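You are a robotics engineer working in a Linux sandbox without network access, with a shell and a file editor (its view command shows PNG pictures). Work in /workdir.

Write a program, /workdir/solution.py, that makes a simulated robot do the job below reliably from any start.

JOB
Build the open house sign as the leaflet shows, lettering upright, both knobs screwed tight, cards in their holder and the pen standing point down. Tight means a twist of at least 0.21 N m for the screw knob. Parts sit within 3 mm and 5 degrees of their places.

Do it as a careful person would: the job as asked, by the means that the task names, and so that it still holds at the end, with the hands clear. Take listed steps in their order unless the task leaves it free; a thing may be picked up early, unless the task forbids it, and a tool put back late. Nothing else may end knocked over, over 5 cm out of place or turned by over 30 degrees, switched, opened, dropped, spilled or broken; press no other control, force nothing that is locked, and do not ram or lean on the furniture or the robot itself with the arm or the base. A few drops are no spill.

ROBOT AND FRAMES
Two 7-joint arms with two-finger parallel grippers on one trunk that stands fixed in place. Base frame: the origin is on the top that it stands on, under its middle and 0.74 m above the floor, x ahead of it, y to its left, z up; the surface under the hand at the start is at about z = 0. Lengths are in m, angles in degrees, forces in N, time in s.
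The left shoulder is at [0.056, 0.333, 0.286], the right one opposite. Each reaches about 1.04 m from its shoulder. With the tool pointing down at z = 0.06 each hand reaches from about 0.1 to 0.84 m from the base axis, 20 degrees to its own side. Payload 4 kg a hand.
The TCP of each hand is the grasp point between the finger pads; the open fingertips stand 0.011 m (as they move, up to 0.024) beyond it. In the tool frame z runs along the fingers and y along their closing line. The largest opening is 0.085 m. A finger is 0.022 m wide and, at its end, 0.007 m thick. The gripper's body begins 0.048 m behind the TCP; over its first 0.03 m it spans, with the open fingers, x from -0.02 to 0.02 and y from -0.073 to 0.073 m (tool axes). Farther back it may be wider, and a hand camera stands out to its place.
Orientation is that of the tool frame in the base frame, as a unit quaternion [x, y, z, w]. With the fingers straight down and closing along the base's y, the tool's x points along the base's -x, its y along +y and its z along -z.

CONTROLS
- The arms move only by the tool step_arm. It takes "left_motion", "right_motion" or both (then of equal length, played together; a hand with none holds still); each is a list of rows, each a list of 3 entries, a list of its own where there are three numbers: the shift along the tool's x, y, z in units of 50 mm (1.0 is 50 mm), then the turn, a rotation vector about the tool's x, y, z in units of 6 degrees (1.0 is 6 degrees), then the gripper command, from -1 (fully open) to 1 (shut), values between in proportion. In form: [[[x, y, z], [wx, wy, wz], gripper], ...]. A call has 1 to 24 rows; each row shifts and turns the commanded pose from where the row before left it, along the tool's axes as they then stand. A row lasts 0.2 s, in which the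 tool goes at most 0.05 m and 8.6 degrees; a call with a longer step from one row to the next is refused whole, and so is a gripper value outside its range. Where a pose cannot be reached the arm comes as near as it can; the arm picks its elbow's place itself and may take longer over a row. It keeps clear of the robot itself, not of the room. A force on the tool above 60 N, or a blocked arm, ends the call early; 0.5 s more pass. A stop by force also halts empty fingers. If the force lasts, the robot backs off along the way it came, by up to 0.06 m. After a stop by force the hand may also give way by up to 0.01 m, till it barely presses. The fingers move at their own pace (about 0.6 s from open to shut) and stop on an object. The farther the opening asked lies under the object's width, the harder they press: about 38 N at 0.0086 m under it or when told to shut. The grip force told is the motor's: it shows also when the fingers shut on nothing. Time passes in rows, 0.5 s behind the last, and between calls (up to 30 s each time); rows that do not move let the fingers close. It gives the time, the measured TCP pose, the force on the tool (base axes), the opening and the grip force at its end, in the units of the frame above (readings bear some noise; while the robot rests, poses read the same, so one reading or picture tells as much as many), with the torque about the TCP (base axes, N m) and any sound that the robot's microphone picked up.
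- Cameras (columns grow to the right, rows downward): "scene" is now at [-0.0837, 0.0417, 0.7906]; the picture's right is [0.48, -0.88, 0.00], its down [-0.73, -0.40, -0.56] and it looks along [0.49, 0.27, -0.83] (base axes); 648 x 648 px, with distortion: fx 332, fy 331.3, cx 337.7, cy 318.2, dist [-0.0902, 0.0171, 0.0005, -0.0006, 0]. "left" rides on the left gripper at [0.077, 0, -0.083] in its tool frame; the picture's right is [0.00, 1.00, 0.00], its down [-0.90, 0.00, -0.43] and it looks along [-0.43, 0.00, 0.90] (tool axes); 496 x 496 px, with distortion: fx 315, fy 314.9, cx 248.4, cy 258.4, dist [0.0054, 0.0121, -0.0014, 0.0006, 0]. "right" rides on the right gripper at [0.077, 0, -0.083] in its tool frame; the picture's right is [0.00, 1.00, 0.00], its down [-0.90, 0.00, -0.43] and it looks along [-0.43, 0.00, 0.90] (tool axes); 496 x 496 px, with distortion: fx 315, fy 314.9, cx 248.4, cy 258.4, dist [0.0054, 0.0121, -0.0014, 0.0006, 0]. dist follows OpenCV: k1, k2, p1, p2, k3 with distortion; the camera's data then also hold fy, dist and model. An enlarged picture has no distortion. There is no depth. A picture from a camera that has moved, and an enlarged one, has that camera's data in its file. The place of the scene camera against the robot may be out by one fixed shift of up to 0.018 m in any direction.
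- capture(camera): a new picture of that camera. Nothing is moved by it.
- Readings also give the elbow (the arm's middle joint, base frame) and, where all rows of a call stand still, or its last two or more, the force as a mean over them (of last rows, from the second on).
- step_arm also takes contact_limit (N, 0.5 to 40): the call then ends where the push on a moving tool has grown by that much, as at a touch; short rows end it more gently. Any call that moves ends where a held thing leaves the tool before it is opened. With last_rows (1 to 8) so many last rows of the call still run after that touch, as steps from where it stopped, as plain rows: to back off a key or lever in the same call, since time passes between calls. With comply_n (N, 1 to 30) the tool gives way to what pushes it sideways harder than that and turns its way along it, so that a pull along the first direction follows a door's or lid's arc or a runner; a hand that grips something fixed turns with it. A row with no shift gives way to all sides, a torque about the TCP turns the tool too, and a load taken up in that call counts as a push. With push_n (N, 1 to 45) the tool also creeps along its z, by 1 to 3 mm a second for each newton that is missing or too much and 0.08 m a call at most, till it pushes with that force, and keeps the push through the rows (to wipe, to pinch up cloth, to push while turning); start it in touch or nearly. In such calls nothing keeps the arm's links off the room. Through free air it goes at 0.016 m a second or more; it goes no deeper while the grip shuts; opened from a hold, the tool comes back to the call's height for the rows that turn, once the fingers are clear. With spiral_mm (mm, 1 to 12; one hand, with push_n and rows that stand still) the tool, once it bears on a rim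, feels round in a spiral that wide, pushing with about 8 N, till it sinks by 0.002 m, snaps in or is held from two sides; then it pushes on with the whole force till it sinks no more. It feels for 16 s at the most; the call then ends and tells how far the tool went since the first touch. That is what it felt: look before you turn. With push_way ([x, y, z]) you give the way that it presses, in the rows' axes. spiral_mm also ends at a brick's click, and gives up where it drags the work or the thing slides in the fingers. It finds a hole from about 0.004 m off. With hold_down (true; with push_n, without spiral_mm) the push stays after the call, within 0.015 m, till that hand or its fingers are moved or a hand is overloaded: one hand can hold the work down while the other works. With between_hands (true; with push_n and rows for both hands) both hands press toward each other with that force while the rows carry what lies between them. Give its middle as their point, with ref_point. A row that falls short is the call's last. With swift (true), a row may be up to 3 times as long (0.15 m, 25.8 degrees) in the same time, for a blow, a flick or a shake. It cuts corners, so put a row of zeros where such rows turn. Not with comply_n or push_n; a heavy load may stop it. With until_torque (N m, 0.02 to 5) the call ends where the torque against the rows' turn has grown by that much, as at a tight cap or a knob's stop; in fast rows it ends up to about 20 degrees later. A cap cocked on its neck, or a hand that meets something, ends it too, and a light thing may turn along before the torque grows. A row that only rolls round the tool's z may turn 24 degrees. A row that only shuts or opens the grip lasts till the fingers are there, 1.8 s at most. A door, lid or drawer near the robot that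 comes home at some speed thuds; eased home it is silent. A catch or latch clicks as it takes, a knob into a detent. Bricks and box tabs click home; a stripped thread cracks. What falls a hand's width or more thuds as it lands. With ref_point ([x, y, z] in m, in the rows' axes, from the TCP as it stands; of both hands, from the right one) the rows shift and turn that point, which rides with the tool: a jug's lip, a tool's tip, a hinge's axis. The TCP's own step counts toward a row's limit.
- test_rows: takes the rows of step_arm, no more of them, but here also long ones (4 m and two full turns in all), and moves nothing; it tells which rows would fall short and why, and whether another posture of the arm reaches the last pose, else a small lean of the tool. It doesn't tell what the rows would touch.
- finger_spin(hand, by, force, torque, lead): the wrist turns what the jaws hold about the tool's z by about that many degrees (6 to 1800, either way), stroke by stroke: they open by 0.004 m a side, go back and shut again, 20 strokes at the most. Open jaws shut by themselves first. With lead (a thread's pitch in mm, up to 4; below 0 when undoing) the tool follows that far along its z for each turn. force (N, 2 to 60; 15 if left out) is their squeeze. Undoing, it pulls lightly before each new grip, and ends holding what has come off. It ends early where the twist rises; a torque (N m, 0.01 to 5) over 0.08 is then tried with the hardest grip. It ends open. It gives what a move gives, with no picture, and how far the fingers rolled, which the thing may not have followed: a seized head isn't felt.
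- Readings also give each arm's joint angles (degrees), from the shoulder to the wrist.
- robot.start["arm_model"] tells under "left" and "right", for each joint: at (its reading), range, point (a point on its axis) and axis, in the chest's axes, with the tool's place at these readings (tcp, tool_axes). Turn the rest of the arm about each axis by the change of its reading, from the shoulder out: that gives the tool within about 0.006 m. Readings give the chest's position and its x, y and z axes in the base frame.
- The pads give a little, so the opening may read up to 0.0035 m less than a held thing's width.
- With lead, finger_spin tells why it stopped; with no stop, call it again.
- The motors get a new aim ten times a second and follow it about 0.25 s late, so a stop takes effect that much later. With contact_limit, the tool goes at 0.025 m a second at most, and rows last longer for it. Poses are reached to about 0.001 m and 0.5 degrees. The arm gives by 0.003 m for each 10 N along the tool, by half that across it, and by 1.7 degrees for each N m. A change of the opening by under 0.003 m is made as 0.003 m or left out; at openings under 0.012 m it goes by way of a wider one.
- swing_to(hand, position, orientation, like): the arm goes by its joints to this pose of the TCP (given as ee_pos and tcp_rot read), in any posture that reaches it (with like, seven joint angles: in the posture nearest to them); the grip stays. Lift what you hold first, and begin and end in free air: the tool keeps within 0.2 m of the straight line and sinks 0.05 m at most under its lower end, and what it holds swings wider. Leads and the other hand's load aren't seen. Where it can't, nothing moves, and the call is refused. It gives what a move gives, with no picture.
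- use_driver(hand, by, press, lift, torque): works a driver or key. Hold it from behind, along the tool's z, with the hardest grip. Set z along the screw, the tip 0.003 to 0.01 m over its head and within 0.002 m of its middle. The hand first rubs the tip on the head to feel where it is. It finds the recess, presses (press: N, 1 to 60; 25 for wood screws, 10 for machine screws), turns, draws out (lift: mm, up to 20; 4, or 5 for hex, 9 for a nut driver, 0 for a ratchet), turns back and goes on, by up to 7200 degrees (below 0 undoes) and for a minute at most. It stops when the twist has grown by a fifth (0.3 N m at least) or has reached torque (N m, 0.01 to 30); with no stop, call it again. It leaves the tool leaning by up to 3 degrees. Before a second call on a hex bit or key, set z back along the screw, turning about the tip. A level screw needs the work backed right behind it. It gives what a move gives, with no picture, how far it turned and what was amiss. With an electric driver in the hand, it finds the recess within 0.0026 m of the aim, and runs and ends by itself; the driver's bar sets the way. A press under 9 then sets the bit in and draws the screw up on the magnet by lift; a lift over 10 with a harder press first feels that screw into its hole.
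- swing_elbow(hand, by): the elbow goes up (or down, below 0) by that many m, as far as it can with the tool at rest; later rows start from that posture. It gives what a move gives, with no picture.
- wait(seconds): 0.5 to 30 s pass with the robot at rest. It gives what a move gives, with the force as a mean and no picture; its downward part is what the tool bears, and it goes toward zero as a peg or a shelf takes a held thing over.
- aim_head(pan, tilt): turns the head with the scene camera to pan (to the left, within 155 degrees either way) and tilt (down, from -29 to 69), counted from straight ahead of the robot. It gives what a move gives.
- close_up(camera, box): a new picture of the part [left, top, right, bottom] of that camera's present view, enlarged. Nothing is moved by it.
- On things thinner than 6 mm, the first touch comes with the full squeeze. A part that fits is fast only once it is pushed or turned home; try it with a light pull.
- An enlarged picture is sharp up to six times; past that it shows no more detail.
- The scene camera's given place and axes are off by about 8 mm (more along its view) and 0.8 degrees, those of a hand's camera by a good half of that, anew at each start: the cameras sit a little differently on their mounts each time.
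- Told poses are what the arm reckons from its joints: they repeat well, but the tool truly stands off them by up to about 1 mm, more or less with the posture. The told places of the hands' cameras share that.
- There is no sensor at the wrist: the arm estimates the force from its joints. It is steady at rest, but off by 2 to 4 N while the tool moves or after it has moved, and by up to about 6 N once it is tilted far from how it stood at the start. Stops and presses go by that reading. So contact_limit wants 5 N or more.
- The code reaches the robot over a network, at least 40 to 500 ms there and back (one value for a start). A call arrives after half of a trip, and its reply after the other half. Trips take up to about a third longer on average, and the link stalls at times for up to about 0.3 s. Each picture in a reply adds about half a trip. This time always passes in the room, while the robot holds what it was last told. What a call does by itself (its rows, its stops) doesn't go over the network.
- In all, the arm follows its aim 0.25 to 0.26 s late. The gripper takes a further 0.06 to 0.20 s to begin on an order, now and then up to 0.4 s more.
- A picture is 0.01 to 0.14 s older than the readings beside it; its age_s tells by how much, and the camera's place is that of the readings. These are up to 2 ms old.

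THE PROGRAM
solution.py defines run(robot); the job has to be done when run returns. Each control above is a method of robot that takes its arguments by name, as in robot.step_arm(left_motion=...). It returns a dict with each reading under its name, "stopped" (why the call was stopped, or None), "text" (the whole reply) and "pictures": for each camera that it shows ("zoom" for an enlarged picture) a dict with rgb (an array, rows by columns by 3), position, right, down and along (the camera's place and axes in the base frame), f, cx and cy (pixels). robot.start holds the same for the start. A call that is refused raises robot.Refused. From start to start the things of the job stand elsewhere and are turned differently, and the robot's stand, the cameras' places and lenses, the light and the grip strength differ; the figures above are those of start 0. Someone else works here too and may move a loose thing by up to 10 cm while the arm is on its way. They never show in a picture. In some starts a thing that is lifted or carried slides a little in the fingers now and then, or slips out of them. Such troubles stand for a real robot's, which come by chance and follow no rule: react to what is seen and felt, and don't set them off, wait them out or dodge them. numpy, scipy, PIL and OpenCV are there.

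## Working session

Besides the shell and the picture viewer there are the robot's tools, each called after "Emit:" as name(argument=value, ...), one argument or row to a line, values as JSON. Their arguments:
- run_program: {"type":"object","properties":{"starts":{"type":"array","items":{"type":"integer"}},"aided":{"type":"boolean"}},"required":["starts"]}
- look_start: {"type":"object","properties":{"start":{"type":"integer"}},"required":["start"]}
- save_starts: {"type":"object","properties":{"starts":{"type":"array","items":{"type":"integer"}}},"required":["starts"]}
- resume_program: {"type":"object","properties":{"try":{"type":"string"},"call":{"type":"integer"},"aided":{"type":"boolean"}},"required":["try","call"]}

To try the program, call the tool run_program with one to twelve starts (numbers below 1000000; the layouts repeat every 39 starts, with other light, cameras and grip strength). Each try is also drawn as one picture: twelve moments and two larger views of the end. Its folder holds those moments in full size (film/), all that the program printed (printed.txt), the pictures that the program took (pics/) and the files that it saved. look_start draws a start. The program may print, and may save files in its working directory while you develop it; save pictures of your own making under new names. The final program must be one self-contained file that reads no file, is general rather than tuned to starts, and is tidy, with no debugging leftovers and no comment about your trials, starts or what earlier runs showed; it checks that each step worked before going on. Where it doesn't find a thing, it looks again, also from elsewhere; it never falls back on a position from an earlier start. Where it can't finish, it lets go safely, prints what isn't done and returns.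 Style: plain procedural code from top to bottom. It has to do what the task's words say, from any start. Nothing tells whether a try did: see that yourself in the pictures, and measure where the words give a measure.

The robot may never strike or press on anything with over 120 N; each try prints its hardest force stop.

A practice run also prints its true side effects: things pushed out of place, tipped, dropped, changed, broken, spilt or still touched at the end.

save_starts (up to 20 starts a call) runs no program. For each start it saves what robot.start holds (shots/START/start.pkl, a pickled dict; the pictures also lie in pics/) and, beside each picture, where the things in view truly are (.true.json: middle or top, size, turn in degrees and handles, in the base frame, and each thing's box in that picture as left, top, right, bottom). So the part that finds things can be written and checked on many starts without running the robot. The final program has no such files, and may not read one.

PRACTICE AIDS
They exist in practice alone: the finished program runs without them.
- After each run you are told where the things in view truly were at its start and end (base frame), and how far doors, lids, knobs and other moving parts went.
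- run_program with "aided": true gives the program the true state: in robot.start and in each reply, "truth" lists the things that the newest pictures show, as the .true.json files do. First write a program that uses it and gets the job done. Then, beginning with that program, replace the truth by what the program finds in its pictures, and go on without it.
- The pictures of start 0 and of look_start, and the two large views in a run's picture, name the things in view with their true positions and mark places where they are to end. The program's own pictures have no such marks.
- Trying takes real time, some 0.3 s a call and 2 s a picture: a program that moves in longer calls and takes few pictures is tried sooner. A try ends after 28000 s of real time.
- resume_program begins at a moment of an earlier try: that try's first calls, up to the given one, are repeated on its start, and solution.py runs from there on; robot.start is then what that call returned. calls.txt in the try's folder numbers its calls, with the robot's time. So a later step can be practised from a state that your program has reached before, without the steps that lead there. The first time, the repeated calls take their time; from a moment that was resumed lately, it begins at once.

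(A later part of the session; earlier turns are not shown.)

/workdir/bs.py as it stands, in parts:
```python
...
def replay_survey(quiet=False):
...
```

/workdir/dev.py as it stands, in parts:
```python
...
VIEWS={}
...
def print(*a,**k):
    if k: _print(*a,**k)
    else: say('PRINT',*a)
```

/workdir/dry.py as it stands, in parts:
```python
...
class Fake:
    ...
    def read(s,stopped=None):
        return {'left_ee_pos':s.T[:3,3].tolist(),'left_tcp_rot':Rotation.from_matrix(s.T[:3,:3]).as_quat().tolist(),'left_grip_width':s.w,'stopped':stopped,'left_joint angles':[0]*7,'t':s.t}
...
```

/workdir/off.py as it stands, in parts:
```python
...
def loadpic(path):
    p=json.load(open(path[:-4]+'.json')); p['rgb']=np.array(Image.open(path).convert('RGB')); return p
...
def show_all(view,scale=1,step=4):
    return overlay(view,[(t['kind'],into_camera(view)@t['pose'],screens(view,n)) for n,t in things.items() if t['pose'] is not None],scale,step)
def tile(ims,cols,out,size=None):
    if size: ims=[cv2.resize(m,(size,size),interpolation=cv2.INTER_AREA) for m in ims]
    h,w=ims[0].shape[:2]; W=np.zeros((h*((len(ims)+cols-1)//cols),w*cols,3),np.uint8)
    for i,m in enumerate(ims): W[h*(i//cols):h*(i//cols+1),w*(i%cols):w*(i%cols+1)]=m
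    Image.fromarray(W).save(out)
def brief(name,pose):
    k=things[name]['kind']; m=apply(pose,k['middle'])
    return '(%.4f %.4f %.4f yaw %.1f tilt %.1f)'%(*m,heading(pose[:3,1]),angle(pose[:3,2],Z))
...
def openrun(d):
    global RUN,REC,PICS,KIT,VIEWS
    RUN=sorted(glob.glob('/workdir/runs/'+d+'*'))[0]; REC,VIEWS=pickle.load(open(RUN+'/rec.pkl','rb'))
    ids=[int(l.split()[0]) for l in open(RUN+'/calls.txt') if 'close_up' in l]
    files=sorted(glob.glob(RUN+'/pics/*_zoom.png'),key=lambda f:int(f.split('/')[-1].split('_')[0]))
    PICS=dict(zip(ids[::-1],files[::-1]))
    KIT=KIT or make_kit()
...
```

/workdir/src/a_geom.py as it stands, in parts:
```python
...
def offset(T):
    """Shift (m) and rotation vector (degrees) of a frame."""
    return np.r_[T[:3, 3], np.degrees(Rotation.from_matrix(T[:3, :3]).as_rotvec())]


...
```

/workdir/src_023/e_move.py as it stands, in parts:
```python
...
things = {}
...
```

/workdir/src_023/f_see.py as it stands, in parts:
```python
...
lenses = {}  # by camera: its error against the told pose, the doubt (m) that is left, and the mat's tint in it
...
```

```bash
cd /workdir && cat src/i_job.py
```

```text
# ---------------------------------------------------------------- looking closely

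LOOSE = ('first knob', 'second knob', 'holder', 'cards')


def camera_over(spot, height, yaw):
    """The tool's pose with the camera looking straight down at a spot."""
    return frame([*spot[:2], height]) @ turn(Z, yaw) @ DOWN @ turn(Z, 90) @ inv(MOUNT)


def view_of(target, distance, yaw, slant=0):
    """An easy, clear pose of the tool from which the camera looks at a point, turned and slanted about as asked."""
    options = grid(steps(-180, 165, 15), steps(-40, 40, 10))
    tools = np.array([about(target, turn(Z, a) @ turn(Y, b)) @ camera_over(target, target[2] + distance, 0)
                      for a, b in options])
    costs = strain(tools) + (wrap(options[:, 0] - yaw) / 30) ** 2 + ((options[:, 1] - slant) / 15) ** 2
    costs += 20 * hidden(target + 0.015 * Z, (tools @ MOUNT)[:, :3, 3], obstacles())
    costs[clearance(tools, carried_balls(), obstacles()) < 0.025] = np.inf
    if costs.min() == np.inf:
        raise Trouble('there is no place to look from')
    return tools[np.argmin(costs)]


def look_from(tool, points=None):
    travel(tool)
    settle()
    return look('left', points)


def look_around(round_number):
    """Pictures of the whole work area in front of the left arm; each round from other places."""
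    turn_by, radius = [(0, 0.36), (20, 0.3), (-20, 0.42)][round_number % 3]
    views = []
    for bearing, yaw in ((50, -90), (3, 180), (-50, 90)):
        spot = SHOULDER + apply(turn(Z, bearing + turn_by), (radius + 0.04 * (bearing != 3)) * X)
        views.append(look_from(camera_over(spot, 0.55, yaw + turn_by)))
    return views


def calibrate_hand_camera():
    """Finds the mat, the base and the camera's true place on the hand. Gives the pictures of the whole work area."""
    for round_number in range(3):
        lenses['left'] = dict(error=np.eye(4), doubt=0.005, tint=None)
        things['mat']['pose'] = things['base']['pose'] = None
        views = look_around(round_number)
        if not spot('mat', views, SHOULDER + 0.3 * X, 0.3):
            continue
        lenses['left']['tint'] = mat_tint(views)
        by_tint = [dict(view, image=view['tint'][..., :2].copy(), faint=0.1) for view in views]
        calibrate('left', by_tint, ['mat'], 0.007, 0.03, 0.007)
        if (spot('base', views, things['mat']['pose'][:3, 3], 0.35)
                and calibrate('left', views, ['mat', 'base'], 0.003, 0.005, 0.003) > 0.6):
            return views
    raise Trouble('the mat and the base were not found')


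def calibrate_head_camera():
    """Finds the head camera's true place from the mat and the base, with the arm out of its way."""
    for bearing in (55, 75, 35):
        lenses['scene'] = dict(error=np.eye(4), doubt=0.015, tint=None)
        travel(camera_over(SHOULDER + apply(turn(Z, bearing), 0.4 * X), 0.55, bearing - 140))
        settle()
        if calibrate_from_afar([look('scene', body_points(name), 0.05) for name in ('mat', 'base')]):
            return
    raise Trouble('the head camera does not show the base')


def survey():
    """Finds the mat, the base, the cameras' true places, the parts and whatever else stands about."""
    views = calibrate_hand_camera()
    for name in list(things)[2:]:
        spot(name, views, things['mat']['pose'][:3, 3], 0.5)
        note_rack(name)
    near = [look_from(view_of(things['base']['pose'][:3, 3], 0.25, yaw, slant), body_points('base'))
            for yaw, slant in ((90, 0), (180, -30), (-90, -10))]
    calibrate(near + views, ['base'], 0.003, 0.004, 0.003)
    calibrate(near + views, ['mat', 'base'], 0.002, 0.001, 0.002)
    lenses['left']['doubt'] = 0.0015
    calibrate_head_camera()
    for name in list(things)[:1:-1]:
        if things[name]['pose'] is None or name in LOOSE:
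            locate(name)
    clutter[:] = find_clutter(views)


def note_rack(name):
    """A part that stands upright and was never moved stands in its rack, if its kind has one."""
    thing = things[name]
    if thing['kind']['rack'] and not thing['moved'] and thing['pose'] is not None and thing['pose'][2, 2] > 0.99:
        if name.endswith(('strip', 'panel')) and thing['pose'][:3, 0] @ things['base']['pose'][:3, 0] < 0:
            thing['pose'] = thing['pose'] @ turn(Z, 180)
        thing['rack'] = placed(thing['pose'], thing['kind']['rack'])
        thing['home'] = make_place(thing['pose'], max(S[2, 3] + half[2] for S, half in thing['rack']) - body_points(name)[:, 2].min())


def look_at(name, distance=0.26):
    """Goes to where the camera has a thing, as far as its place is known, in the middle of its view."""
    at = apply(things[name]['pose'], things[name]['kind']['middle'])
    travel(view_of(at, distance, heading(at - SHOULDER) + 180, -20))


def locate(name):
    """Measures a thing from above. If it is not where it was thought to be, looks round there, then everywhere."""
    thing, shunned = things[name], []
    move([raised(hand['aim'], 0.1)], pace=0.03)
    for attempt in range(6):
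        if thing['pose'] is not None:
            look_at(name)
            if inspect(name):
                return
            at = apply(thing['pose'], thing['kind']['middle'])
            shunned = [solid(at - 0.03, at + 0.03)] * (attempt in (2, 4))
        if attempt == 0 and thing['pose'] is not None:
            look_at(name, 0.45)
            settle()
            spot(name, [look('left')], at, 0.2)
        elif attempt < 5:
            spot(name, look_around(attempt), things['mat']['pose'][:3, 3], 0.55, shunned)
    raise Trouble('the %s was not found' % name)


def both_views(points, margin):
    settle()
    return [look(camera, points, margin) for camera in ('left', 'scene')]


def convincing(found):
    return found['share'] > 0.5 and found['share'] + found['paint'] > 0.85


def inspect(name):
    """Measures a thing with both cameras from where the hand is now. Tells whether it was seen."""
    thing = things[name]
    kind, expected = thing['kind'], thing['pose']
    views = both_views(body_points(name), 0.012 if thing['sure'] else 0.03)
    found = fit_thing(name, expected, views, [0.002] * 3 + [2] * 3, 0.003)
    if not thing['sure'] or found['share'] < 0.7 or not convincing(found):
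        near = search(name, views, kind['lies'], apply(expected, kind['middle']), 0.04)
        starts = [expected] + [pose for score, pose in near[:5 if kind['lumps'] else 2] if score > 0.6 * near[0][0]]
        guesses = [guess for start in starts for guess in lookalikes(kind, start)]
        other = best_fit(name, guesses, views, [0.004, 0.004, 0.0015, 3, 3, 6], 0.005)
        other = best_fit(name, neighbours(kind, other['pose']), views, [0.004, 0.004, 0.0015, 3, 3, 6], 0.005)
        other = fit_thing(name, other['pose'], views, [0.003] * 3 + [4] * 3, 0.002)
        found = other if other['score'] > found['score'] + 0.05 * thing['sure'] else found
    level = levelled(kind, found['pose'])
    if level is not None:
        other = fit_thing(name, level, views, [0.003, 0.003, 0, 0, 0, 3], 0.004)
        found = other if other['score'] > found['score'] - 0.15 else found
    thing['sure'] = convincing(found)
    if thing['sure']:
        thing['pose'] = found['pose']
        note_rack(name)
    return thing['sure']


def confirm(name):
    """Checks with the hand's camera that a thing is still where it was measured, and trims that place."""
    thing = things[name]
    settle()
    found = fit_thing(name, thing['pose'], [look('left', body_points(name))], [0.001, 0.001, 0, 0, 0, 1], 0.003)
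    thing['sure'] = convincing(found)
    if thing['sure']:
        thing['pose'] = found['pose']
    return thing['sure']


def measure_load(hosts=()):
    """Measures how the part sits in the fingers. Gives the shift by which its hosts look to be off.

    Gives None if the part is not seen to sit squarely in the fingers."""
    name, within = hand['load']
    thing = things[name]
    thing['pose'] = hand['aim'] @ within
    views = both_views(body_points(name), 0.025)
    check_load()
    tool, sigma = views[0]['told'] @ inv(MOUNT), [0.002, 0.0004, 0.002, 0.4, 2, 0.4]
    thing['pose'] = tool @ thing['gripped']
    found = fit_thing(name, thing['pose'], views, sigma, 0.003, tool, hosts)
    if found['share'] < 0.7:
        slips = grid([-0.006, 0, 0.006], [0], [0, 0.006, 0.012], [0], [-20, -10, 0, 10, 20], [0])
        pads = frame(0.012 * Z)
        guesses = [tool @ pads @ nudge(slip) @ inv(pads) @ thing['gripped'] for slip in slips] + [tool @ within]
        thing['pose'] = best_fit(name, guesses, views, sigma, 0.005, tool)['pose']
        other = fit_thing(name, thing['pose'], views, sigma, 0.002, tool, hosts)
        found = other if other['score'] > found['score'] + 0.08 else found
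    if found['share'] < 0.45 or abs(grip_width() - thing['width']) > WIDTH_DOUBT:
        return None
    thing['pose'] = found['pose']
    hand['load'] = name, inv(tool) @ found['pose']
    if hosts and found['host_share'] < 0.3:
        raise Trouble('the %s is not where it was' % ' or the '.join(hosts))
    return found['shift'] * (found['host_share'] > 0.5)


# ---------------------------------------------------------------- taking and placing

TWIST, PITCH = 0.29, 1.25  # N m, mm
WIDTH_DOUBT = 0.0035


def still_held():
    return grip_width() > 0.4 * things[hand['load'][0]]['width']


def check_load():
    if not still_held():
        raise Trouble('the %s has slipped out of the fingers' % hand['load'][0])


def hover_over(name, tool, width):
    """The tool's pose raised until the fingers are well above a part."""
    lowest = apply(tool, balls_at(width)[:, :3])[:, 2].min()
    return shifted(tool, Z * (body_points(name)[:, 2].max() + 0.028 - lowest))


def approach(name, goals):
    """Goes over a part and measures it from there. Gives the plan for gripping it."""
    onward, seen = {}, False
    for _ in range(6):
        plan = plan_move(name, goals, onward)
        tool, leave = plan['tool'], plan['start']['way'][-1]
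        hover = raised(shifted(hover_over(name, tool, plan['width']), leave * [1, 1, 0]), tool[2, 3] + leave[2])
        off = offset(inv(hand['aim']) @ hover)
        hand['opening'] = plan['opening']
        if seen and norm(off[:3]) < 0.025 and norm(off[3:]) < 16:
            move([hover])
            return plan
        travel(hover)
        seen = confirm(name) or inspect(name)
        if not seen:
            locate(name)
    raise Trouble('the %s could not be measured' % name)


def take(name, goals):
    """Grips a part and lifts it. Gives the place where it is to go."""
    thing, plan = things[name], approach(name, goals)
    grasps = thing['kind']['grasps']
    thing['doubts'] = thing['doubts'] + 2.0 * (norm((grasps - grasps[plan['grasp']]).reshape(-1, 16)) < 0.3)
    way = [shifted(plan['tool'], shift) for shift in plan['start']['way']]
    hand['way out'] = way[1:]
    move(way[:0:-1])
    follow(way[:1], contact_limit=10)
    if norm(hand['aim'][:3, 3] - plan['tool'][:3, 3]) > 0.002:
        raise Trouble('the fingers met something on the way to the ' + name)
    thing.update(width=plan['width'], moved=True, gripped=inv(plan['tool']) @ plan['start']['pose'])
    if not -WIDTH_DOUBT < set_opening(0) - plan['width'] < WIDTH_DOUBT + 0.008 * plan['askew']:
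        set_opening(plan['opening'])
        raise Trouble('the %s is not rightly between the fingers' % name)
    hand['load'] = name, thing['gripped']
    move(way[1:], pace=0.015)
    hand['way out'] = []
    return plan['place']


def holding_at(pose):
    return pose @ inv(hand['load'][1])


def lower_into(place, seat):
    """Lowers the part to its seat. Gives how far short of the seat it stopped."""
    if place['entry'] > 0.04:
        if follow([holding_at(shifted(seat, Z * (place['entry'] - 0.036)))], contact_limit=7):
            return place['entry']
        before = hand['load'][1]
        if measure_load() is None or norm(offset(inv(before) @ hand['load'][1])[3:]) > 2:
            return place['entry']
    follow([holding_at(shifted(seat, -0.003 * Z))], contact_limit=7)
    return (tool_pose() @ hand['load'][1])[2, 3] - seat[2, 3]


def twist_knob(degrees, **options):
    """Turns the held knob about its own axis, clockwise from above."""
    follow([about(apply(hand['aim'], hand['load'][1][:3, 3]), turn(Z, -degrees)) @ hand['aim']], **options)
    hand['aim'] = tool_pose()


def lower_by_touch():
    lowest = apply(hand['aim'], balls_at(grip_width())[:, :3])[:, 2].min()
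    follow([shifted(hand['aim'], -lowest * Z)], contact_limit=6)


def put(name, place):
    """Carries the part to a place, lines it up and lowers it until it is seated, or has started on its thread."""
    way, entry = place['way'], place['entry']
    enough = 0.0095 if place['axial'] else np.clip(0.3 * entry, 0.003, 0.006) if entry else np.inf
    travel(holding_at(shifted(place['pose'], way[-1] + 0.015 * Z * (not entry))))
    hand['way out'] = [holding_at(shifted(place['pose'], shift)) for shift in way[1:]]
    if len(way) > 2:
        move(hand['way out'][:1], pace=0.015)
    for feel in 0.001 * np.array([0 * Z, 0 * Z, Y, -Y, X, -X]):
        shift, seat = measure_load(place['hosts']), leaning_place(place)
        if shift is None or seat is None:
            if entry:
                raise Trouble('the %s has slid too far in the fingers' % name)
            return lower_by_touch()
        above = holding_at(shifted(seat, shift + feel + (entry + 0.004) * Z))
        move([raised(above, hand['aim'][2, 3]), above], pace=0.01)
        settle()
        lag = np.clip(above[:3, 3] - tool_pose()[:3, 3], -0.002, 0.002) * [1, 1, 0]
        short = lower_into(place, shifted(seat, shift + feel + lag))
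        check_load()
        if place['axial']:
            twist_knob(20 if short < enough else -12, **({'push_n': 5} if short < enough else {}))
        if short < enough:
            return
        move([raised(hand['aim'], above[2, 3] + way[1, 2] - entry - 0.004)], pace=0.015)
    raise Trouble('the %s does not go in' % name)


def release():
    name, within = hand['load']
    things[name].update(pose=tool_pose() @ within, sure=True)
    set_opening(max(things[name]['width'], grip_width()) + RELEASE_PLAY)
    hand['load'] = None


def withdraw(name, way=(0 * Z,)):
    """Takes the open fingers off a part, along a place's way."""
    path = [shifted(hand['aim'], shift) for shift in way]
    top = hover_over(name, path[-1], things[name]['width'])[2, 3]
    hand['way out'] = path + [raised(path[-1], top)]
    move(hand['way out'], pace=0.02)
    hand['way out'] = []


def set_down(name):
    """Puts the held part back in its rack, or on a free spot."""
    thing = things[name]
    place = place_for_load([thing['home']]) if 'home' in thing else None
    place = place or place_for_load(resting_places(name, thing['kind']['rests']))
    if place is None:
        raise Trouble('the %s cannot be put down as it is held' % name)
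    put(name, place)
    release()
    withdraw(name, place['way'])
    inspect(name)


def on_stud(name, goals):
    pose = things[name]['pose']
    offs = [pose[:3, 3] - goal['pose'][:3, 3] for goal in goals if goal['axial']]
    return pose[2, 2] > 0.98 and any(norm(off[:2]) < 0.004 and -0.003 < off[2] < 0.0125 for off in offs)


def screw_tight(name):
    """Grips a knob that stands on its stud from straight above, and turns it until twice running the twist is reached."""
    thing = things[name]
    tools = frame(thing['pose'][:3, 3] + 0.033 * Z) @ turn(Z, heading(hand['aim'][:3, 0]) + 180) @ np.array(ALL_ROUND) @ DOWN
    tool = tools[np.argmin(strain(tools) + norm(tools[:, :3, 0] - hand['aim'][:3, 0]))]
    hand['opening'] = thing['width'] + PICK_PLAY
    if norm(tool[:3, 3] - hand['aim'][:3, 3]) > 0.02:
        travel(hover_over(name, tool, thing['width']))
    hand['way out'] = [hover_over(name, tool, thing['width'])]
    if follow([tool], contact_limit=10):
        raise Trouble('the fingers met something on the way to the ' + name)
    reached = False
    for _ in range(8):
        spun = hand['robot'].finger_spin(hand='left', by=90 if reached else 1800, force=15, torque=TWIST, lead=PITCH)
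        hand['readings'] = spun
        hand['aim'] = tool_pose()
        thing['pose'][2, 3] = hand['aim'][2, 3] - 0.033
        before, reached = reached, 'torque asked' in (spun['stopped'] or '')
        if before and reached:
            thing['tight'] = True
            return
    raise Trouble('the %s does not get tight' % name)


def in_place(name, goals):
    """Whether a part sits at one of the goals, and is tight if it is screwed on."""
    thing, kind, pose = things[name], things[name]['kind'], things[name]['pose']
    for goal in goals:
        for twin in kind['twins']:
            there = goal['pose'] @ twin
            turned = angle(pose[:3, 2], there[:3, 2]) if kind['twins'] is ALL_ROUND else norm(offset(inv(there) @ pose)[3:])
            if norm(apply(pose, kind['middle']) - apply(there, kind['middle'])) < 0.0028 and turned < 4.5:
                return thing['tight'] or not goal['axial']
    return False


def recover(name):
    """After a trouble: notes a part that is lost, and gets the hand back out into free air."""
    settle()
    hand['aim'] = tool_pose()
    things[name]['sure'] = False
    if hand['load'] and not still_held():
        things[name]['pose'] = hand['aim'] @ hand['load'][1]
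        hand['load'] = None
    ahead = [pose for pose in hand['way out'] if pose[2, 3] > hand['aim'][2, 3]]
    hand['way out'] = []
    if ahead:
        follow([raised(hand['aim'], ahead[0][2, 3])] + ahead[1:], pace=0.015, contact_limit=15)


def find_sign_again():
    """Looks whether the base is still where it was; if not, finds it anew, with all that is built on it."""
    before = things['base']['pose']
    look_at('base', 0.4)
    views = both_views(body_points('base'), 0.06)
    if fit_thing('base', before, views, [0.0005, 0.0005, 0, 0, 0, 0.2], 0.001)['share'] > 0.55:
        return
    if not spot('base', views, before[:3, 3], 0.12) or calibrate(views[:1], ['base'], 0, 0.003, 0.003) < 0.55:
        things['base']['pose'] = before
    for thing in things.values():
        if thing['done']:
            thing['pose'] = things['base']['pose'] @ inv(before) @ thing['pose']


def advance(name, goals):
    """Takes a part one step toward its goals: to a rest, to a goal, or down its stud."""
    if not on_stud(name, goals):
        place = take(name, goals)
        put(name, place_for_load([place]) or place)
        release()
        if not place['axial']:
            return withdraw(name, place['way'])
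    screw_tight(name)
    withdraw(name)


def bring(name, goals_of, done):
    """Brings a part to one of its goals, by way of rests if need be, until it is seen to be done."""
    last_trouble = None
    for _ in range(12):
        try:
            if hand['load']:
                set_down(name)
                find_sign_again()
            if not things[name]['sure']:
                locate(name)
            goals = goals_of(name)
            if done(name, goals):
                return
            advance(name, goals)
            inspect(name)
        except Trouble as trouble:
            recover(name)
            if isinstance(trouble, NoGrip) and isinstance(last_trouble, NoGrip):
                raise
            print('%s; trying again' % trouble)
            last_trouble = trouble
    raise Trouble('the %s is not in its place' % name)


def give_up():
    """Puts down whatever the hand still holds: properly if it can, else straight down until it touches."""
    name = hand['load'][0]
    try:
        set_down(name)
    except Trouble:
        recover(name)
    if hand['load']:
        lower_by_touch()
        release()


# ---------------------------------------------------------------- the job

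ORDER = ['first post', 'second post', 'green strip', 'red panel', 'blue strip', 'rail',
         'first knob', 'second knob', 'holder', 'cards', 'pen']


def goals_for(name):
    """Where a part belongs, going by the parts that are already in the sign."""
    base = things['base']['pose']
    posts = ('first post', 'second post')
    if name in posts:
        seats = [base @ frame([POST_X, -POST_Y, 0]), base @ frame([POST_X, POST_Y, 0]) @ turn(Z, 180)]
        other = things[posts[name == posts[0]]]['pose']
        return [make_place(seat, 0.018, ['base'], give=2) for seat in seats if norm(seat[:3, 3] - other[:3, 3]) > 0.02]
    tops = [apply(things[post]['pose'], POST_HEIGHT * Z) for post in posts]
    if name.endswith('knob'):
        other = things['second knob' if name == 'first knob' else 'first knob']['pose']
        return [make_place(frame([*top[:2], base[2, 3] + POST_HEIGHT + 0.01]), 0.01, [post, 'rail'], give=2, axial=True)
                for post, top in zip(posts, tops) if norm(top - other[:3, 3]) > 0.03]
    if name == 'pen':
        return [make_place(base @ frame(PEN_HOLE), 0.018, ['base'], give=2)]
    if name in ('holder', 'cards'):
        seat, entry, host = base @ frame(RECESS), 0.007, 'base'
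        if name == 'cards':
            holder = things['holder']['pose']
            seat, entry, host = frame([*apply(holder, 0.028 * Z)[:2], seat[2, 3] + 0.004], base[:3, :3]), 0.024, 'holder'
        return [make_place(seat @ turn(Y, -lean), entry, [host], -0.02 * base[:3, 0], 0.2 * lean ** 2, 3)
                for lean in (0, 2.5, 5)]
    height = {'green strip': 0, 'red panel': 0.03, 'blue strip': 0.116, 'rail': POST_HEIGHT}[name]
    line = (tops[1] - tops[0]) * np.sign((tops[1] - tops[0]) @ base[:3, 1])
    seat = frame([*np.mean(tops, 0)[:2], base[2, 3] + height]) @ turn(Z, heading(line) - 90)
    return [make_place(seat, POST_HEIGHT + 0.02 - height, posts, give=1.2 if name == 'red panel' else 2.5)]


def stand_knobs_up():
    """Stands the knobs on their feet while there is still room to get at them from the side."""
    for name in ('first knob', 'second knob'):
        try:
            bring(name, lambda knob: resting_places(knob, UPRIGHT), lambda knob, _: things[knob]['pose'][2, 2] > 0.98)
        except NoGrip:
            print('The %s is left lying until there is more room.' % name)


def build():
    for name in ORDER:
        if not things[name]['done']:
            bring(name, goals_for, in_place)
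            things[name]['done'] = True


def run(robot):
    hand.update(robot=robot, readings=robot.start, opening=WIDEST, load=None)
    hand['aim'], hand['way out'] = tool_pose(), []
    things.update({name: dict(kind=kind, pose=None, rack=[], sure=False, moved=False, tight=False, done=False, doubts=0.0)
                   for name, kind in make_kit().items()})
    try:
        park_right_arm()
        move([raised(hand['aim'], 0.42)])
        survey()
        stand_knobs_up()
        build()
    except Trouble as trouble:
        print('Stopped: %s. Not in place: %s.' % (trouble, ', '.join(name for name in ORDER if not things[name]['done'])))
    if hand['load']:
        give_up()
    follow([lifted(hand['aim'], 0.38)], contact_limit=20)
```

```bash
cd /workdir && cat dev.py off.py bs.py d1.py ed.py build.sh sm.py
```

```text
# ================= development hooks
import pickle, time, os, traceback
OUT=open('log.txt','w'); np.set_printoptions(precision=2,suppress=True,linewidth=220)
DEV=dict(calls=0,truth=[],n=0,pics=0)
TRUE={'first post':'grooved post','second post':'grooved post','green strip':'green sign strip','red panel':'red sign panel','blue strip':'blue sign strip','rail':'cap rail','first knob':'screw knob','second knob':'screw knob','holder':'card holder','cards':'business card pack','pen':'guest pen','base':'sign base'}
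def say(*a): print('%3d %5.1f'%(DEV['calls'],hand['readings']['t']),*a,file=OUT,flush=True)
def brief(name,pose):
    k=things[name]['kind']; m=apply(pose,k['middle']+([0,0,0.001] if 'post' in name else 0))
    s='(%.4f %.4f %.4f y%.1f t%.1f)'%(*m,heading(pose[:3,1] if abs(pose[2,2])>.8 else pose[:3,2]),angle(pose[:3,2],Z))
    c=[t for t in DEV['truth'] if t['name']==TRUE.get(name)]
    if c:
        t=min(c,key=lambda t:norm(m-t['centre'])); s+=' err%s T[y%g t%g]'%(((m-t['centre'])*1e3).round(1),t['yaw'],t['tilt'])
    return s
def mm(T): return (offset(T)*[1e3,1e3,1e3,1,1,1]).round(1)
class Spy:
    def __init__(s,r): s.r=r; s.start=r.start; s.Refused=r.Refused
    def __getattr__(s,k):
        def f(**a):
            try: out=getattr(s.r,k)(**a)
            except s.r.Refused as e: DEV['calls']+=1; say('REFUSED',k,e); raise
            DEV['calls']+=1
            if out.get('truth'): DEV['truth']=out['truth']
            if k=='close_up': DEV['pics']+=1
            if out.get('stopped'): say('   stop:',k,'contact' if 'as much as was asked' in out['stopped'] else out['stopped'][:110],'F',out.get('left_wrist_force'),'w',out.get('left_grip_width'))
            if k=='finger_spin': say('   spin:',out.get('fingers rolled'),out['left_ee_pos'],out['left_ft_torque'])
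            if k.startswith('swing'): say('   swing',hand['readings']['left_joint angles'],'->',out['left_joint angles'])
            snd=[v for kk,v in out.items() if 'sound' in kk or 'heard' in kk]
            if snd: say('   SOUND',snd)
            return out
        return f
def hook(name,after=None,before=None):
    f=globals()[name]
    def g(*a,**k):
        if before: before(*a,**k)
        t=time.process_time()
        try: r=f(*a,**k)
        except Trouble as e:
            if not getattr(e,'said',0): say('TROUBLE in',name,':',e); e.said=1
            raise
        DEV['dt']=time.process_time()-t
        if after: after(r,*a,**k)
        return r
    globals()[name]=g
_make_view=make_view
VIEWS={}
def make_view(picture,camera,blind):
    v=_make_view(picture,camera,blind); v['id']=DEV['calls']; VIEWS[v['id']]=(camera,[b.astype(np.float32) for b in blind],dict(lenses[camera])); return v
def state():
    return dict(things={n:{k:v for k,v in t.items() if k!='kind'} for n,t in things.items()},clutter=list(clutter),hand={k:v for k,v in hand.items() if k not in('robot','readings')},width=hand['readings']['left_grip_width'],truth=DEV['truth'],call=DEV['calls'],lenses={k:dict(v) for k,v in lenses.items()})
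REC=[]; DEV['depth']=0
def show_fit(r,name,guesses,views,sigma,reach,axes=None,hosts=()):
    if len(views)<3: say('   fit',name,'pic',views[0]['id'],'n',len(guesses),'sh %.2f p %.2f'%(r['share'],r['paint']),brief(name,r['pose']),'host %.2f'%r['host_share'] if hosts else '')
    REC.append(dict(state(),what='fit',name=name,result=r,guesses=guesses,views=[v['id'] for v in views],sigma=sigma,reach=reach,axes=axes,hosts=hosts))
def bf_after(*a): DEV['depth']=0; show_fit(*a)
hook('best_fit',bf_after,lambda *a:DEV.update(depth=1))
hook('fit_thing',lambda r,name,guess,*a:DEV['depth'] or show_fit(r,name,[guess],*a))
hook('spot',lambda r,name,*a:say('spot',name,r and brief(name,things[name]['pose']),'%.1fs'%DEV['dt']))
hook('calibrate',lambda r,v,*a:len(v)==1 or say('calibrate %.2f'%r,mm(lenses[v[0]['camera']]['error']),brief('base',things['base']['pose']) if things['base']['pose'] is not None else ''))
def tl(T): return '(%.3f %.3f %.3f lean %.0f cam %.0f)'%(*T[:3,3],angle(T[:3,2],-Z),heading(T[:3,0]))
def plan_after(r,name,goals,onward):
    say('plan',name,'cost %.1f'%r['cost'],'tool',tl(r['tool']),'grasp',mm(things[name]['kind']['grasps'][r['grasp']])[:3],'to',r['place']['pose'][:3,3].round(3).tolist(),'t%.0f'%angle(r['place']['pose'][:3,2],Z),'%.1fs'%DEV['dt'])
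hook('plan_move',plan_after,lambda name,goals,onward:REC.append(dict(state(),what='plan',name=name,goals=goals)))
def ml_before(*a): DEV['within']=hand['load'][1]
hook('measure_load',lambda r,*a:say('load moved',mm(hand['load'][1]@inv(DEV['within'])),'host shift',r if r is None else (r*1e3).round(1),'w',hand['readings']['left_grip_width']),ml_before)
hook('lower_into',lambda r,*a:say('lowered short %.1f'%(r*1e3),tl(tool_pose()),'F',hand['readings']['left_wrist_force']))
hook('bring',None,lambda name,*a:(say('=== bring',name),REC.append(dict(state(),what='bring',name=name))))
hook('set_opening',lambda r,w:say('grip %.3f -> %.4f'%(w,r),hand['readings']['left_finger_force']))
hook('in_place',lambda r,name,goals:things[name]['moved'] and say('in place' if r else 'NOT IN PLACE',name,mm(inv(min(goals,key=lambda g:norm(g['pose'][:3,3]-things[name]['pose'][:3,3]))['pose'])@things[name]['pose'])))
for _n in ('take','put','move','route','locate','inspect'): hook(_n)
_run=run
def resume(robot):
    import glob
    d,call=open('/workdir/resume.txt').read().split(); d=glob.glob('/workdir/runs/'+d+'*')[0]
    r=[r for r in pickle.load(open(d+'/rec.pkl','rb'))[0] if r['call']==int(call) and r['what'] in('bring','plan')][0]
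    first=pickle.load(open(d+'/first.pkl','rb')); pickle.dump(first,open('first.pkl','wb'))
    kit=make_kit(); things.update({n:dict({'tight':False}|t,kind=kit[n],doubts=0.0,done=n in ORDER[:ORDER.index(r['name'])] and t['moved']) for n,t in r['things'].items()})
    clutter[:]=r['clutter']; lenses.update(r['lenses']); hand.update({'way out':[]}|r['hand'],robot=robot,readings=robot.start)
    robot.start=dict(robot.start,pictures=first); DEV['calls']=int(call)
    try: build()
    except Trouble as e: say('STOPPED',e)
    follow([raised(hand['aim'], 0.38)], contact_limit=20)
def run(robot):
    try:
        if robot.start['t']>0: resume(Spy(robot))
        else: pickle.dump(robot.start['pictures'],open('first.pkl','wb')); _run(Spy(robot))
    except Exception: traceback.print_exc(file=OUT); OUT.flush(); raise
    finally:
        T={}
        for cam in ('left','scene'):
            for t in robot.capture(camera=cam).get('truth',[]): T[t['name'],tuple(t['centre'])]=t
        pickle.dump(list(T.values()),open('end.pkl','wb'))
        pickle.dump((REC,VIEWS),open('rec.pkl','wb')); say('END cpu %.0f pics %d'%(time.process_time(),DEV['pics']))
_print=print
def print(*a,**k):
    if k: _print(*a,**k)
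    else: say('PRINT',*a)
# offline helpers: exec(open('off.py').read())
import glob
for f in sorted(glob.glob('/workdir/src/[a-z]_*.py')): exec(compile(open(f).read(),f,'exec'))
import pickle,json,sys,time
from PIL import Image
np.set_printoptions(precision=3,suppress=True,linewidth=200)
hand.update(load=None)
def loadpic(path):
    p=json.load(open(path[:-4]+'.json')); p['rgb']=np.array(Image.open(path).convert('RGB')); return p
def rgb_of(view): return (view['image']*5)**2-10
def overlay(view,items,scale=1,step=4):
    rgb=rgb_of(view)
    im=np.clip(rgb*(220/np.percentile(rgb,99))*(0.6+0.4*view['open'][...,None]),0,255).astype(np.uint8)
    im=cv2.resize(im,None,fx=scale,fy=scale,interpolation=cv2.INTER_CUBIC)
    for model,M,screens in items:
        pts,_=edge_points(view,model,M,screens,step)
        for u,v in (project(view,apply(M,pts))+0.5)*scale-0.5: cv2.circle(im,(int(u*16),int(v*16)),10,(0,255,255),-1,cv2.LINE_AA,4)
    return im
def show_all(view,scale=1,step=4):
    return overlay(view,[(t['kind'],into_camera(view)@t['pose'],screens(view,n)) for n,t in things.items() if t['pose'] is not None],scale,step)
def tile(ims,cols,out,size=None):
    if size: ims=[cv2.resize(m,(size,size),interpolation=cv2.INTER_AREA) for m in ims]
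    h,w=ims[0].shape[:2]; W=np.zeros((h*((len(ims)+cols-1)//cols),w*cols,3),np.uint8)
    for i,m in enumerate(ims): W[h*(i//cols):h*(i//cols+1),w*(i%cols):w*(i%cols+1)]=m
    Image.fromarray(W).save(out)
def brief(name,pose):
    k=things[name]['kind']; m=apply(pose,k['middle'])
    return '(%.4f %.4f %.4f yaw %.1f tilt %.1f)'%(*m,heading(pose[:3,1]),angle(pose[:3,2],Z))
KIT=None
def openrun(d):
    global RUN,REC,PICS,KIT,VIEWS
    RUN=sorted(glob.glob('/workdir/runs/'+d+'*'))[0]; REC,VIEWS=pickle.load(open(RUN+'/rec.pkl','rb'))
    ids=[int(l.split()[0]) for l in open(RUN+'/calls.txt') if 'close_up' in l]
    files=sorted(glob.glob(RUN+'/pics/*_zoom.png'),key=lambda f:int(f.split('/')[-1].split('_')[0]))
    PICS=dict(zip(ids[::-1],files[::-1]))
    KIT=KIT or make_kit()
def restore(r):
    hand['aim']=np.eye(4)
    things.clear(); things.update({n:dict(t,kind=KIT[n]) for n,t in r['things'].items()})
    clutter[:]=r['clutter']; lenses.update({k:dict(v) for k,v in r['lenses'].items()}); hand.update(r['hand']); hand['readings']={'left_grip_width':r['width']}
def view_at(i):
    cam,blind,lens=VIEWS[i]; keep=lenses.get(cam); lenses[cam]=lens
    v=make_view(loadpic(PICS[i]),cam,blind); v['id']=i; lenses[cam]=keep or lens; return v
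def fits(i): return [r for r in REC if r['what']=='fit' and i in r['views']]
def shot(i,k=-1,others=False):
    r=fits(i)[k]; restore(r); v=view_at(i); things[r['name']]['pose']=r['result']['pose']
    names=[n for n in things if things[n]['pose'] is not None] if others else [r['name'],*r['hosts']]
    im=overlay(v,[(things[n]['kind'],into_camera(v)@things[n]['pose'],screens(v,n)) for n in names],1,6)
    cv2.putText(im,'%d %.2f'%(i,r['result']['share']),(5,30),0,1,(255,255,0),2); return im
# survey benchmark: python bs.py [runs]
exec(open('/workdir/off.py').read())
TRUE={'first post':'grooved post','second post':'grooved post','green strip':'green sign strip','red panel':'red sign panel','blue strip':'blue sign strip','rail':'cap rail','first knob':'screw knob','second knob':'screw knob','holder':'card holder','cards':'business card pack','pen':'guest pen','base':'sign base'}
def err(name,pose,truth):
    k=things[name]['kind']; m=apply(pose,k['middle']+([0,0,0.001] if 'post' in name else 0)); c=[t for t in truth if t['name']==TRUE.get(name)]
    if not c: return None
    t=min(c,key=lambda t:norm(m-t['centre'])); return (m-t['centre'])*1e3,angle(pose[:3,2],Z)-t['tilt'],t
def truth0():
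    T={}
    for r in REC:
        if r['what']=='bring': break
        for t in r['truth']:
            if not any(u['name']==t['name'] and norm(np.array(u['centre'])-t['centre'])<0.02 for u in T.values()): T[len(T)]=t
    return list(T.values())
def fresh():
    things.clear(); things.update({n:dict(kind=k,pose=None,rack=[],sure=False,moved=False,tight=False,done=False,doubts=0.0) for n,k in KIT.items()}); clutter[:]=[]
def replay_survey(quiet=False):
    ids=sorted(VIEWS); fresh(); T=truth0()
    far=[view_at(i) for i in ids[:3]]; near=[view_at(i) for i in ids[3:6]]; head=[view_at(i) for i in ids[6:8]]
    globals()['look_around']=lambda n:far
    calibrate_hand_camera()
    def report(tag):
        out=[]
        for n in list(things)[1:]:
            if n=='leaflet': continue
            e=things[n]['pose'] is not None and err(n,things[n]['pose'],T)
            out.append('%s %s'%(n.replace('first ','').replace('second ','')[:4],'NONE' if e is False else '?' if e is None else '%.1f'%norm(e[0])+('/%.0f'%e[1])*int(abs(e[1])>9)))
        if not quiet: print(RUN[-11:],tag,' '.join(out),flush=True)
    for name in list(things)[2:]:
        spot(name,far,things['mat']['pose'][:3,3],0.5); note_rack(name)
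    report('')
    return far,near,head,T,report
if __name__=='__main__':
    for d in sys.argv[1:] or [d[5:] for d in sorted(glob.glob('runs/02[13]_*'))]:
        openrun(d); replay_survey()
__name__='x'; exec(open('/workdir/bs.py').read())
openrun(sys.argv[1]); far,near,head,T,report=replay_survey(True); name=sys.argv[2]
names=list(things); keep={n:(things[n]['pose'],things[n]['rack']) for n in names}
for n in names[names.index(name):]: things[n].update(pose=None,rack=[])
k=things[name]['kind']; maps=colour_maps(name,far); F=search(name,maps,things['mat']['pose'][:3,3],0.5)
for s,P in F[:6]:
    r=fit_thing(name,P,far,[.005,.005,0,0,0,3],0.008); print('%.2f'%s,brief(name,P),'->',brief(name,r['pose']),'sh %.2f p %.2f sc %.2f n %d'%(r['share'],r['paint'],r['score'],r['points']))
print([t for t in T if t['name']==TRUE[name]])
ims=[]
for v,c,f in maps:
    im=np.dstack([c*255,c*255*f,c*255*f+60*(1-f)]).clip(0,255).astype(np.uint8).copy()
    for (s,P),col in zip(F[:3],[(0,255,0),(255,255,0),(0,160,255)]):
        for u,w in project(v,apply(into_camera(v)@P,skeleton([k['outline']],0.004))): cv2.circle(im,(int(u),int(w)),0,col,-1)
    ims.append(im)
tile(ims,3,'a.png')
def sub(f,a,b,n=1):
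    p='/workdir/src/'+f+'.py' if '/' not in f and '.' not in f else f
    s=open(p).read()
    assert s.count(a)>=1,('missing',f,a[:60])
    assert n!=1 or s.count(a)==1,('ambiguous',f,a[:60])
    open(p,'w').write(s.replace(a,b))
def fn(f,name,new):
    import re
    p='/workdir/src/'+f+'.py'; s=open(p).read()
    m=re.search(r'^def '+name+r'\(.*?(?=^\S|\Z)',s[s.index('def '+name+'('):],re.S|re.M) 
    i=s.index('\ndef '+name+'(')+1
    m=re.search(r'\n\n\n(?=\S)|\n\Z',s[i:])
    open(p,'w').write(s[:i]+new.strip('\n')+s[i+m.start():])
#!/bin/sh
# usage: build.sh [devfile]  -> solution.py
cat src/[a-z]_*.py $1 > solution.py
# summary of runs: python sm.py 021 [022 ...] or a range 021-032
import sys,glob,pickle,re,numpy as np
ids=[]
for a in sys.argv[1:]:
    ids+=['%03d'%i for i in range(int(a.split('-')[0]),int(a.split('-')[-1])+1)]
for i in ids:
  for d in glob.glob('/workdir/runs/'+i+'_*'):
    try: L=open(d+'/log.txt').read().split('\n')
    except OSError: print(d,'no log'); continue
    out=[]
    for l in L:
        if re.search('TROUBLE|Stopped|STOPPED|SOUND|REFUSED|Error|stop: (?!step_arm contact|finger_spin the twist)|Traceback|PRINT (?!.*trying again)',l): out.append('    '+re.sub(r' +',' ',l)[:150])
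    picks=sum('grip 0.000' in l for l in L); low=sum('lowered' in l for l in L)
    verdict=''
    try:
        T=pickle.load(open(d+'/end.pkl','rb')); B=[np.array(t['centre']) for t in T if t['name']=='sign base'][0]*[1,1,0]
        G={'grooved post':[(.035,-.098,.109),(.035,.098,.109)],'green sign strip':[(.035,0,.049)],'red sign panel':[(.035,0,.107)],'blue sign strip':[(.035,0,.165)],'cap rail':[(.035,0,.186)],'screw knob':[(.035,-.098,.21),(.035,.098,.21)],'card holder':[(-.03,.04,.041)],'business card pack':[(-.03,.04,.057)],'guest pen':[(-.03,-.075,.08)]}
        bad=[];worst=0;wt=0
        for n,gs in G.items():
            for g in gs:
                c=[t for t in T if t['name']==n]
                if not c: bad.append(n+'?'); continue
                t=min(c,key=lambda t:np.linalg.norm(t['centre']-B-g)); e=np.linalg.norm(t['centre']-B-g)*1e3
                a=max(t['tilt'],0 if n in('screw knob','guest pen') else abs((t['yaw']+180)%180-90))
                if e>3 or a>5: bad.append('%s %.0fmm %.0fdeg'%(n,e,a))
                else: worst=max(worst,e); wt=max(wt,a)
        verdict=('OK' if not bad else 'BAD '+'; '.join(bad[:4]))+' worst %.1fmm %.0fdeg'%(worst,wt)
    except Exception as e: verdict='(no truth)'
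    print(d.split('/')[-1],[l for l in L if 'END' in l],'picks',picks,'lowerings',low,verdict)
    print('\n'.join(out[:7]+['    ... %d more'%(len(out)-8)]*(len(out)>8)+out[7:][-1:]))
```

```bash
cd /workdir && python d1.py 023_start7 rail; python d1.py 021_start6 "second post"; cp a.png b.png;  python d1.py 023_start7 rail >/dev/null; ls runs | tr '\n' ' '
```

```text
0.39 (0.3247 0.6342 0.0250 yaw -90.1 tilt 0.0) -> (0.3247 0.6349 0.0250 yaw -90.0 tilt 0.0) sh 0.52 p 0.26 sc 0.54 n 140
0.31 (0.3247 0.6352 0.0130 yaw -89.4 tilt 0.0) -> (0.3249 0.6354 0.0130 yaw -89.7 tilt 0.0) sh 0.51 p 0.20 sc 0.52 n 141
0.20 (0.3367 0.0392 0.0250 yaw 85.6 tilt 0.0) -> (0.3359 0.0392 0.0250 yaw 85.3 tilt 0.0) sh 0.27 p 0.45 sc 0.38 n 179
0.19 (0.3347 0.0432 0.0130 yaw 83.4 tilt 0.0) -> (0.3345 0.0426 0.0130 yaw 84.0 tilt 0.0) sh 0.25 p 0.36 sc 0.34 n 187
0.19 (0.3457 0.1682 0.0130 yaw 88.5 tilt 0.0) -> (0.3469 0.1697 0.0130 yaw 88.6 tilt 0.0) sh 0.29 p 0.28 sc 0.35 n 179
0.17 (0.3447 0.1712 0.0250 yaw 89.3 tilt 0.0) -> (0.3462 0.1711 0.0250 yaw 88.8 tilt 0.0) sh 0.30 p 0.50 sc 0.43 n 174
[{'name': 'cap rail', 'centre': [0.43, 0.39, 0.025], 'size': [0.236, 0.022, 0.01], 'yaw': -90.0, 'tilt': 0, 'foot_top_z': [0.02, 0.03]}]
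0.43 (0.4533 0.7387 0.1000 yaw 156.2 tilt 0.0) -> (0.4527 0.7387 0.1000 yaw 156.4 tilt 0.0) sh 0.37 p 0.86 sc 0.58 n 104
0.41 (0.5323 0.3477 0.0920 yaw -179.4 tilt 0.0) -> (0.5356 0.3470 0.0920 yaw -179.4 tilt 0.0) sh 0.44 p 0.73 sc 0.58 n 74
0.34 (0.5303 0.4127 0.0100 yaw 1.8 tilt 90.0) -> (0.5311 0.4145 0.0100 yaw 1.5 tilt 90.0) sh 0.46 p 0.80 sc 0.63 n 89
0.33 (0.6783 0.7937 0.0100 yaw 103.9 tilt 90.0) -> (0.6780 0.7915 0.0100 yaw 103.2 tilt 90.0) sh 0.41 p 0.95 sc 0.65 n 114
0.32 (0.5763 0.4117 0.0100 yaw 0.6 tilt 90.0) -> (0.5773 0.4112 0.0100 yaw 0.7 tilt 90.0) sh 0.53 p 0.60 sc 0.63 n 92
0.28 (0.5283 0.5827 0.0100 yaw 0.6 tilt 90.0) -> (0.5278 0.5806 0.0100 yaw -0.2 tilt 90.0) sh 0.39 p 0.80 sc 0.59 n 155
[{'name': 'grooved post', 'centre': [0.455, 0.74, 0.101], 'size': [0.02, 0.02, 0.184], 'yaw': -90.0, 'tilt': 0, 'foot_top_z': [0.009, 0.193]}, {'name': 'grooved post', 'centre': [0.455, 0.65, 0.101], 'size': [0.02, 0.02, 0.184], 'yaw': 90.0, 'tilt': 0, 'foot_top_z': [0.009, 0.193]}]
002_start1 004_start7 005_start7 006_start0 006_start1 006_start2 006_start7 007_start7 008_start39 008_start40 009_start7 010_start7 011_start7 012_start7 013_start7 014_start7 015_start7 016_start7 017_start7 018_start7 019_start7 020_start7 021_start0 021_start3 021_start4 021_start6 022_start28 023_start0 023_start40 023_start41 023_start51 023_start54 023_start55 023_start59 023_start64 023_start66 023_start67 023_start7 023_start72 
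```

```bash
cd /workdir && cat > d2.py <<'E'
__name__='x'; exec(open('/workdir/bs.py').read())
openrun(sys.argv[1]); far,near,head,T,report=replay_survey()
tile([show_all(v,1,6) for v in far],3,'a.png',496)
print(offset(lenses['left']['error']),lenses['left']['tint'],brief('leaflet',things['leaflet']['pose']))
E
python d2.py 023_start7; cp a.png b.png; python d2.py 021_start6
```

```text
/023_start7  base 0.7 rail 266.6 post 1.1 post 504.1 red  0.5 gree NONE blue 1.1 pen 0.9 knob 4.9/-90 knob NONE hold 0.4 card 242.1/90
[ 0.001 -0.    -0.003 -0.125  0.125 -0.243] [ 0.053 -0.088  4.587] (0.4968 0.4146 0.1334 yaw 92.9 tilt 31.0)
/021_start6  base ? rail 0.6 post 3.8 post 313.6 red  1.3 gree 2.5 blue 1.5 pen 0.9 knob 4.1/-90 knob 5.1/-90 hold 0.5 card 0.9
[ 0.003  0.001 -0.001 -0.293  0.347 -0.517] [ 0.127 -0.136  4.154] (0.7145 0.3075 0.1334 yaw -92.5 tilt 31.0)
```

View /workdir/b.png

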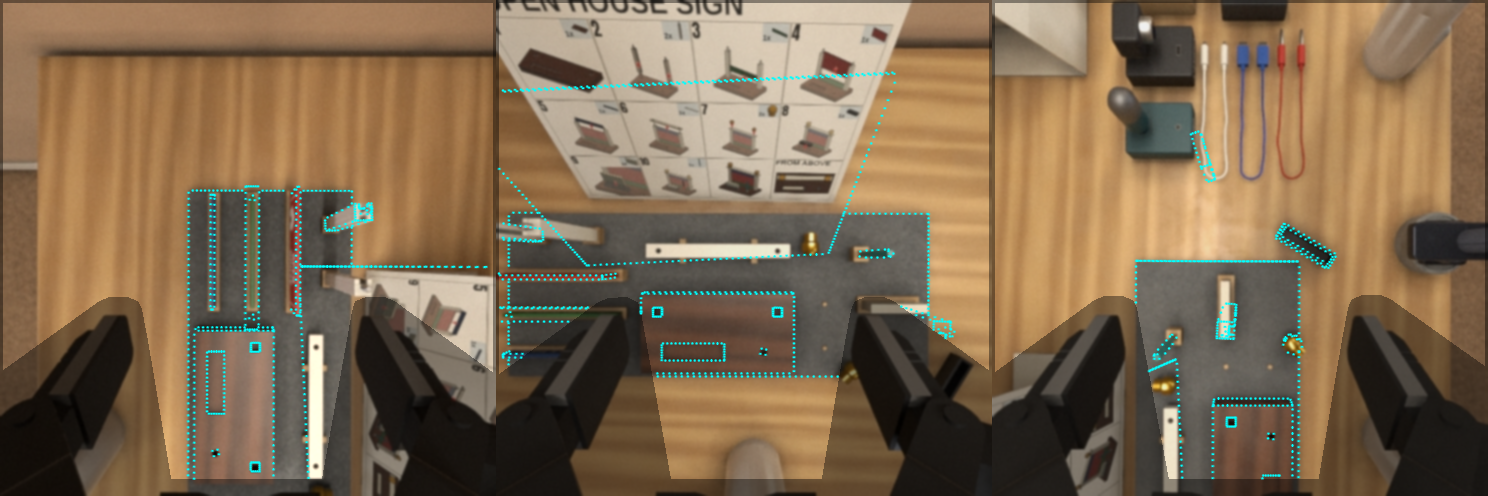

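View /workdir/a.png

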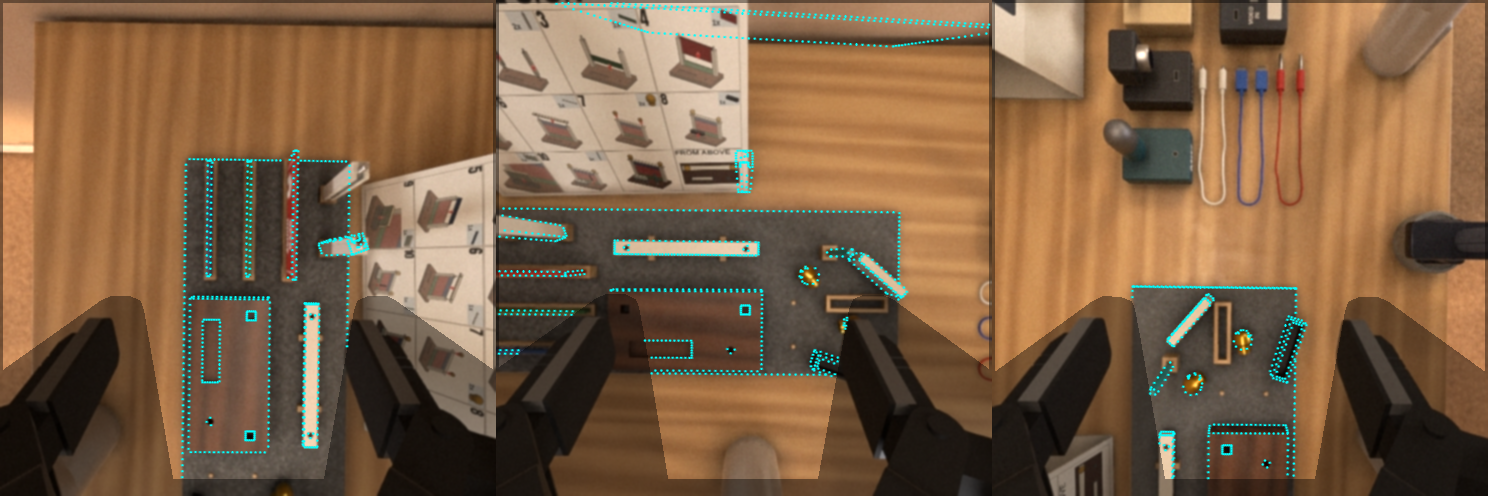

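```bash
cd /workdir && python - <<'E'
import json,glob
for n in range(0,39,3):
    T=json.load(open(glob.glob(f'shots/{n}/pics/*scene.true.json')[0]))
    T=T if isinstance(T,list) else T.get('things',T)
    if n==0: print([t['name'] for t in T])
    B=[t for t in T if t['name']=='sign base']
    print(n,[ (t['name'],t.get('centre'),t.get('yaw'),t.get('size')) for t in T if 'leaf' in t['name'] or 'mat' in t['name']],B and B[0]['centre'])
E
python - <<'E'
__name__='x'; exec(open('/workdir/bs.py').read())
ims=[]
for d in ['023_start7','021_start6','023_start40','023_start59','023_start64','023_start66']:
    openrun(d); ids=sorted(VIEWS); ims.append(loadpic(PICS[ids[6]])['rgb'])
tile(ims,3,'a.png',500)
E
```

```text
['grooved post', 'grooved post', 'green sign strip', 'red sign panel', 'blue sign strip', 'cap rail', 'card holder', 'business card pack', 'guest pen', 'screw knob', 'screw knob', 'studio microphone', 'white lead', 'blue lead', 'sign base', 'red lead']
0 [] [0.245, 0.39, 0.021]
3 [('sign leaflet', [0.622, 0.286, 0.133], -88.0, [0.42, 0.193, 0.265])] [0.295, 0.34, 0.021]
6 [] []
9 [('sign leaflet', [0.651, 0.329, 0.133], -95.0, [0.42, 0.193, 0.265])] [0.295, 0.39, 0.021]
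12 [('sign leaflet', [0.65, 0.369, 0.133], -88.0, [0.42, 0.193, 0.265])] [0.295, 0.34, 0.021]
15 [] [0.295, 0.44, 0.021]
18 [] []
21 [] []
24 [('sign leaflet', [0.627, 0.394, 0.133], -86.0, [0.42, 0.193, 0.265])] []
27 [] []
30 [('sign leaflet', [0.638, 0.331, 0.133], -89.0, [0.42, 0.193, 0.265])] [0.295, 0.34, 0.021]
33 [] [0.295, 0.44, 0.021]
36 [] []
```

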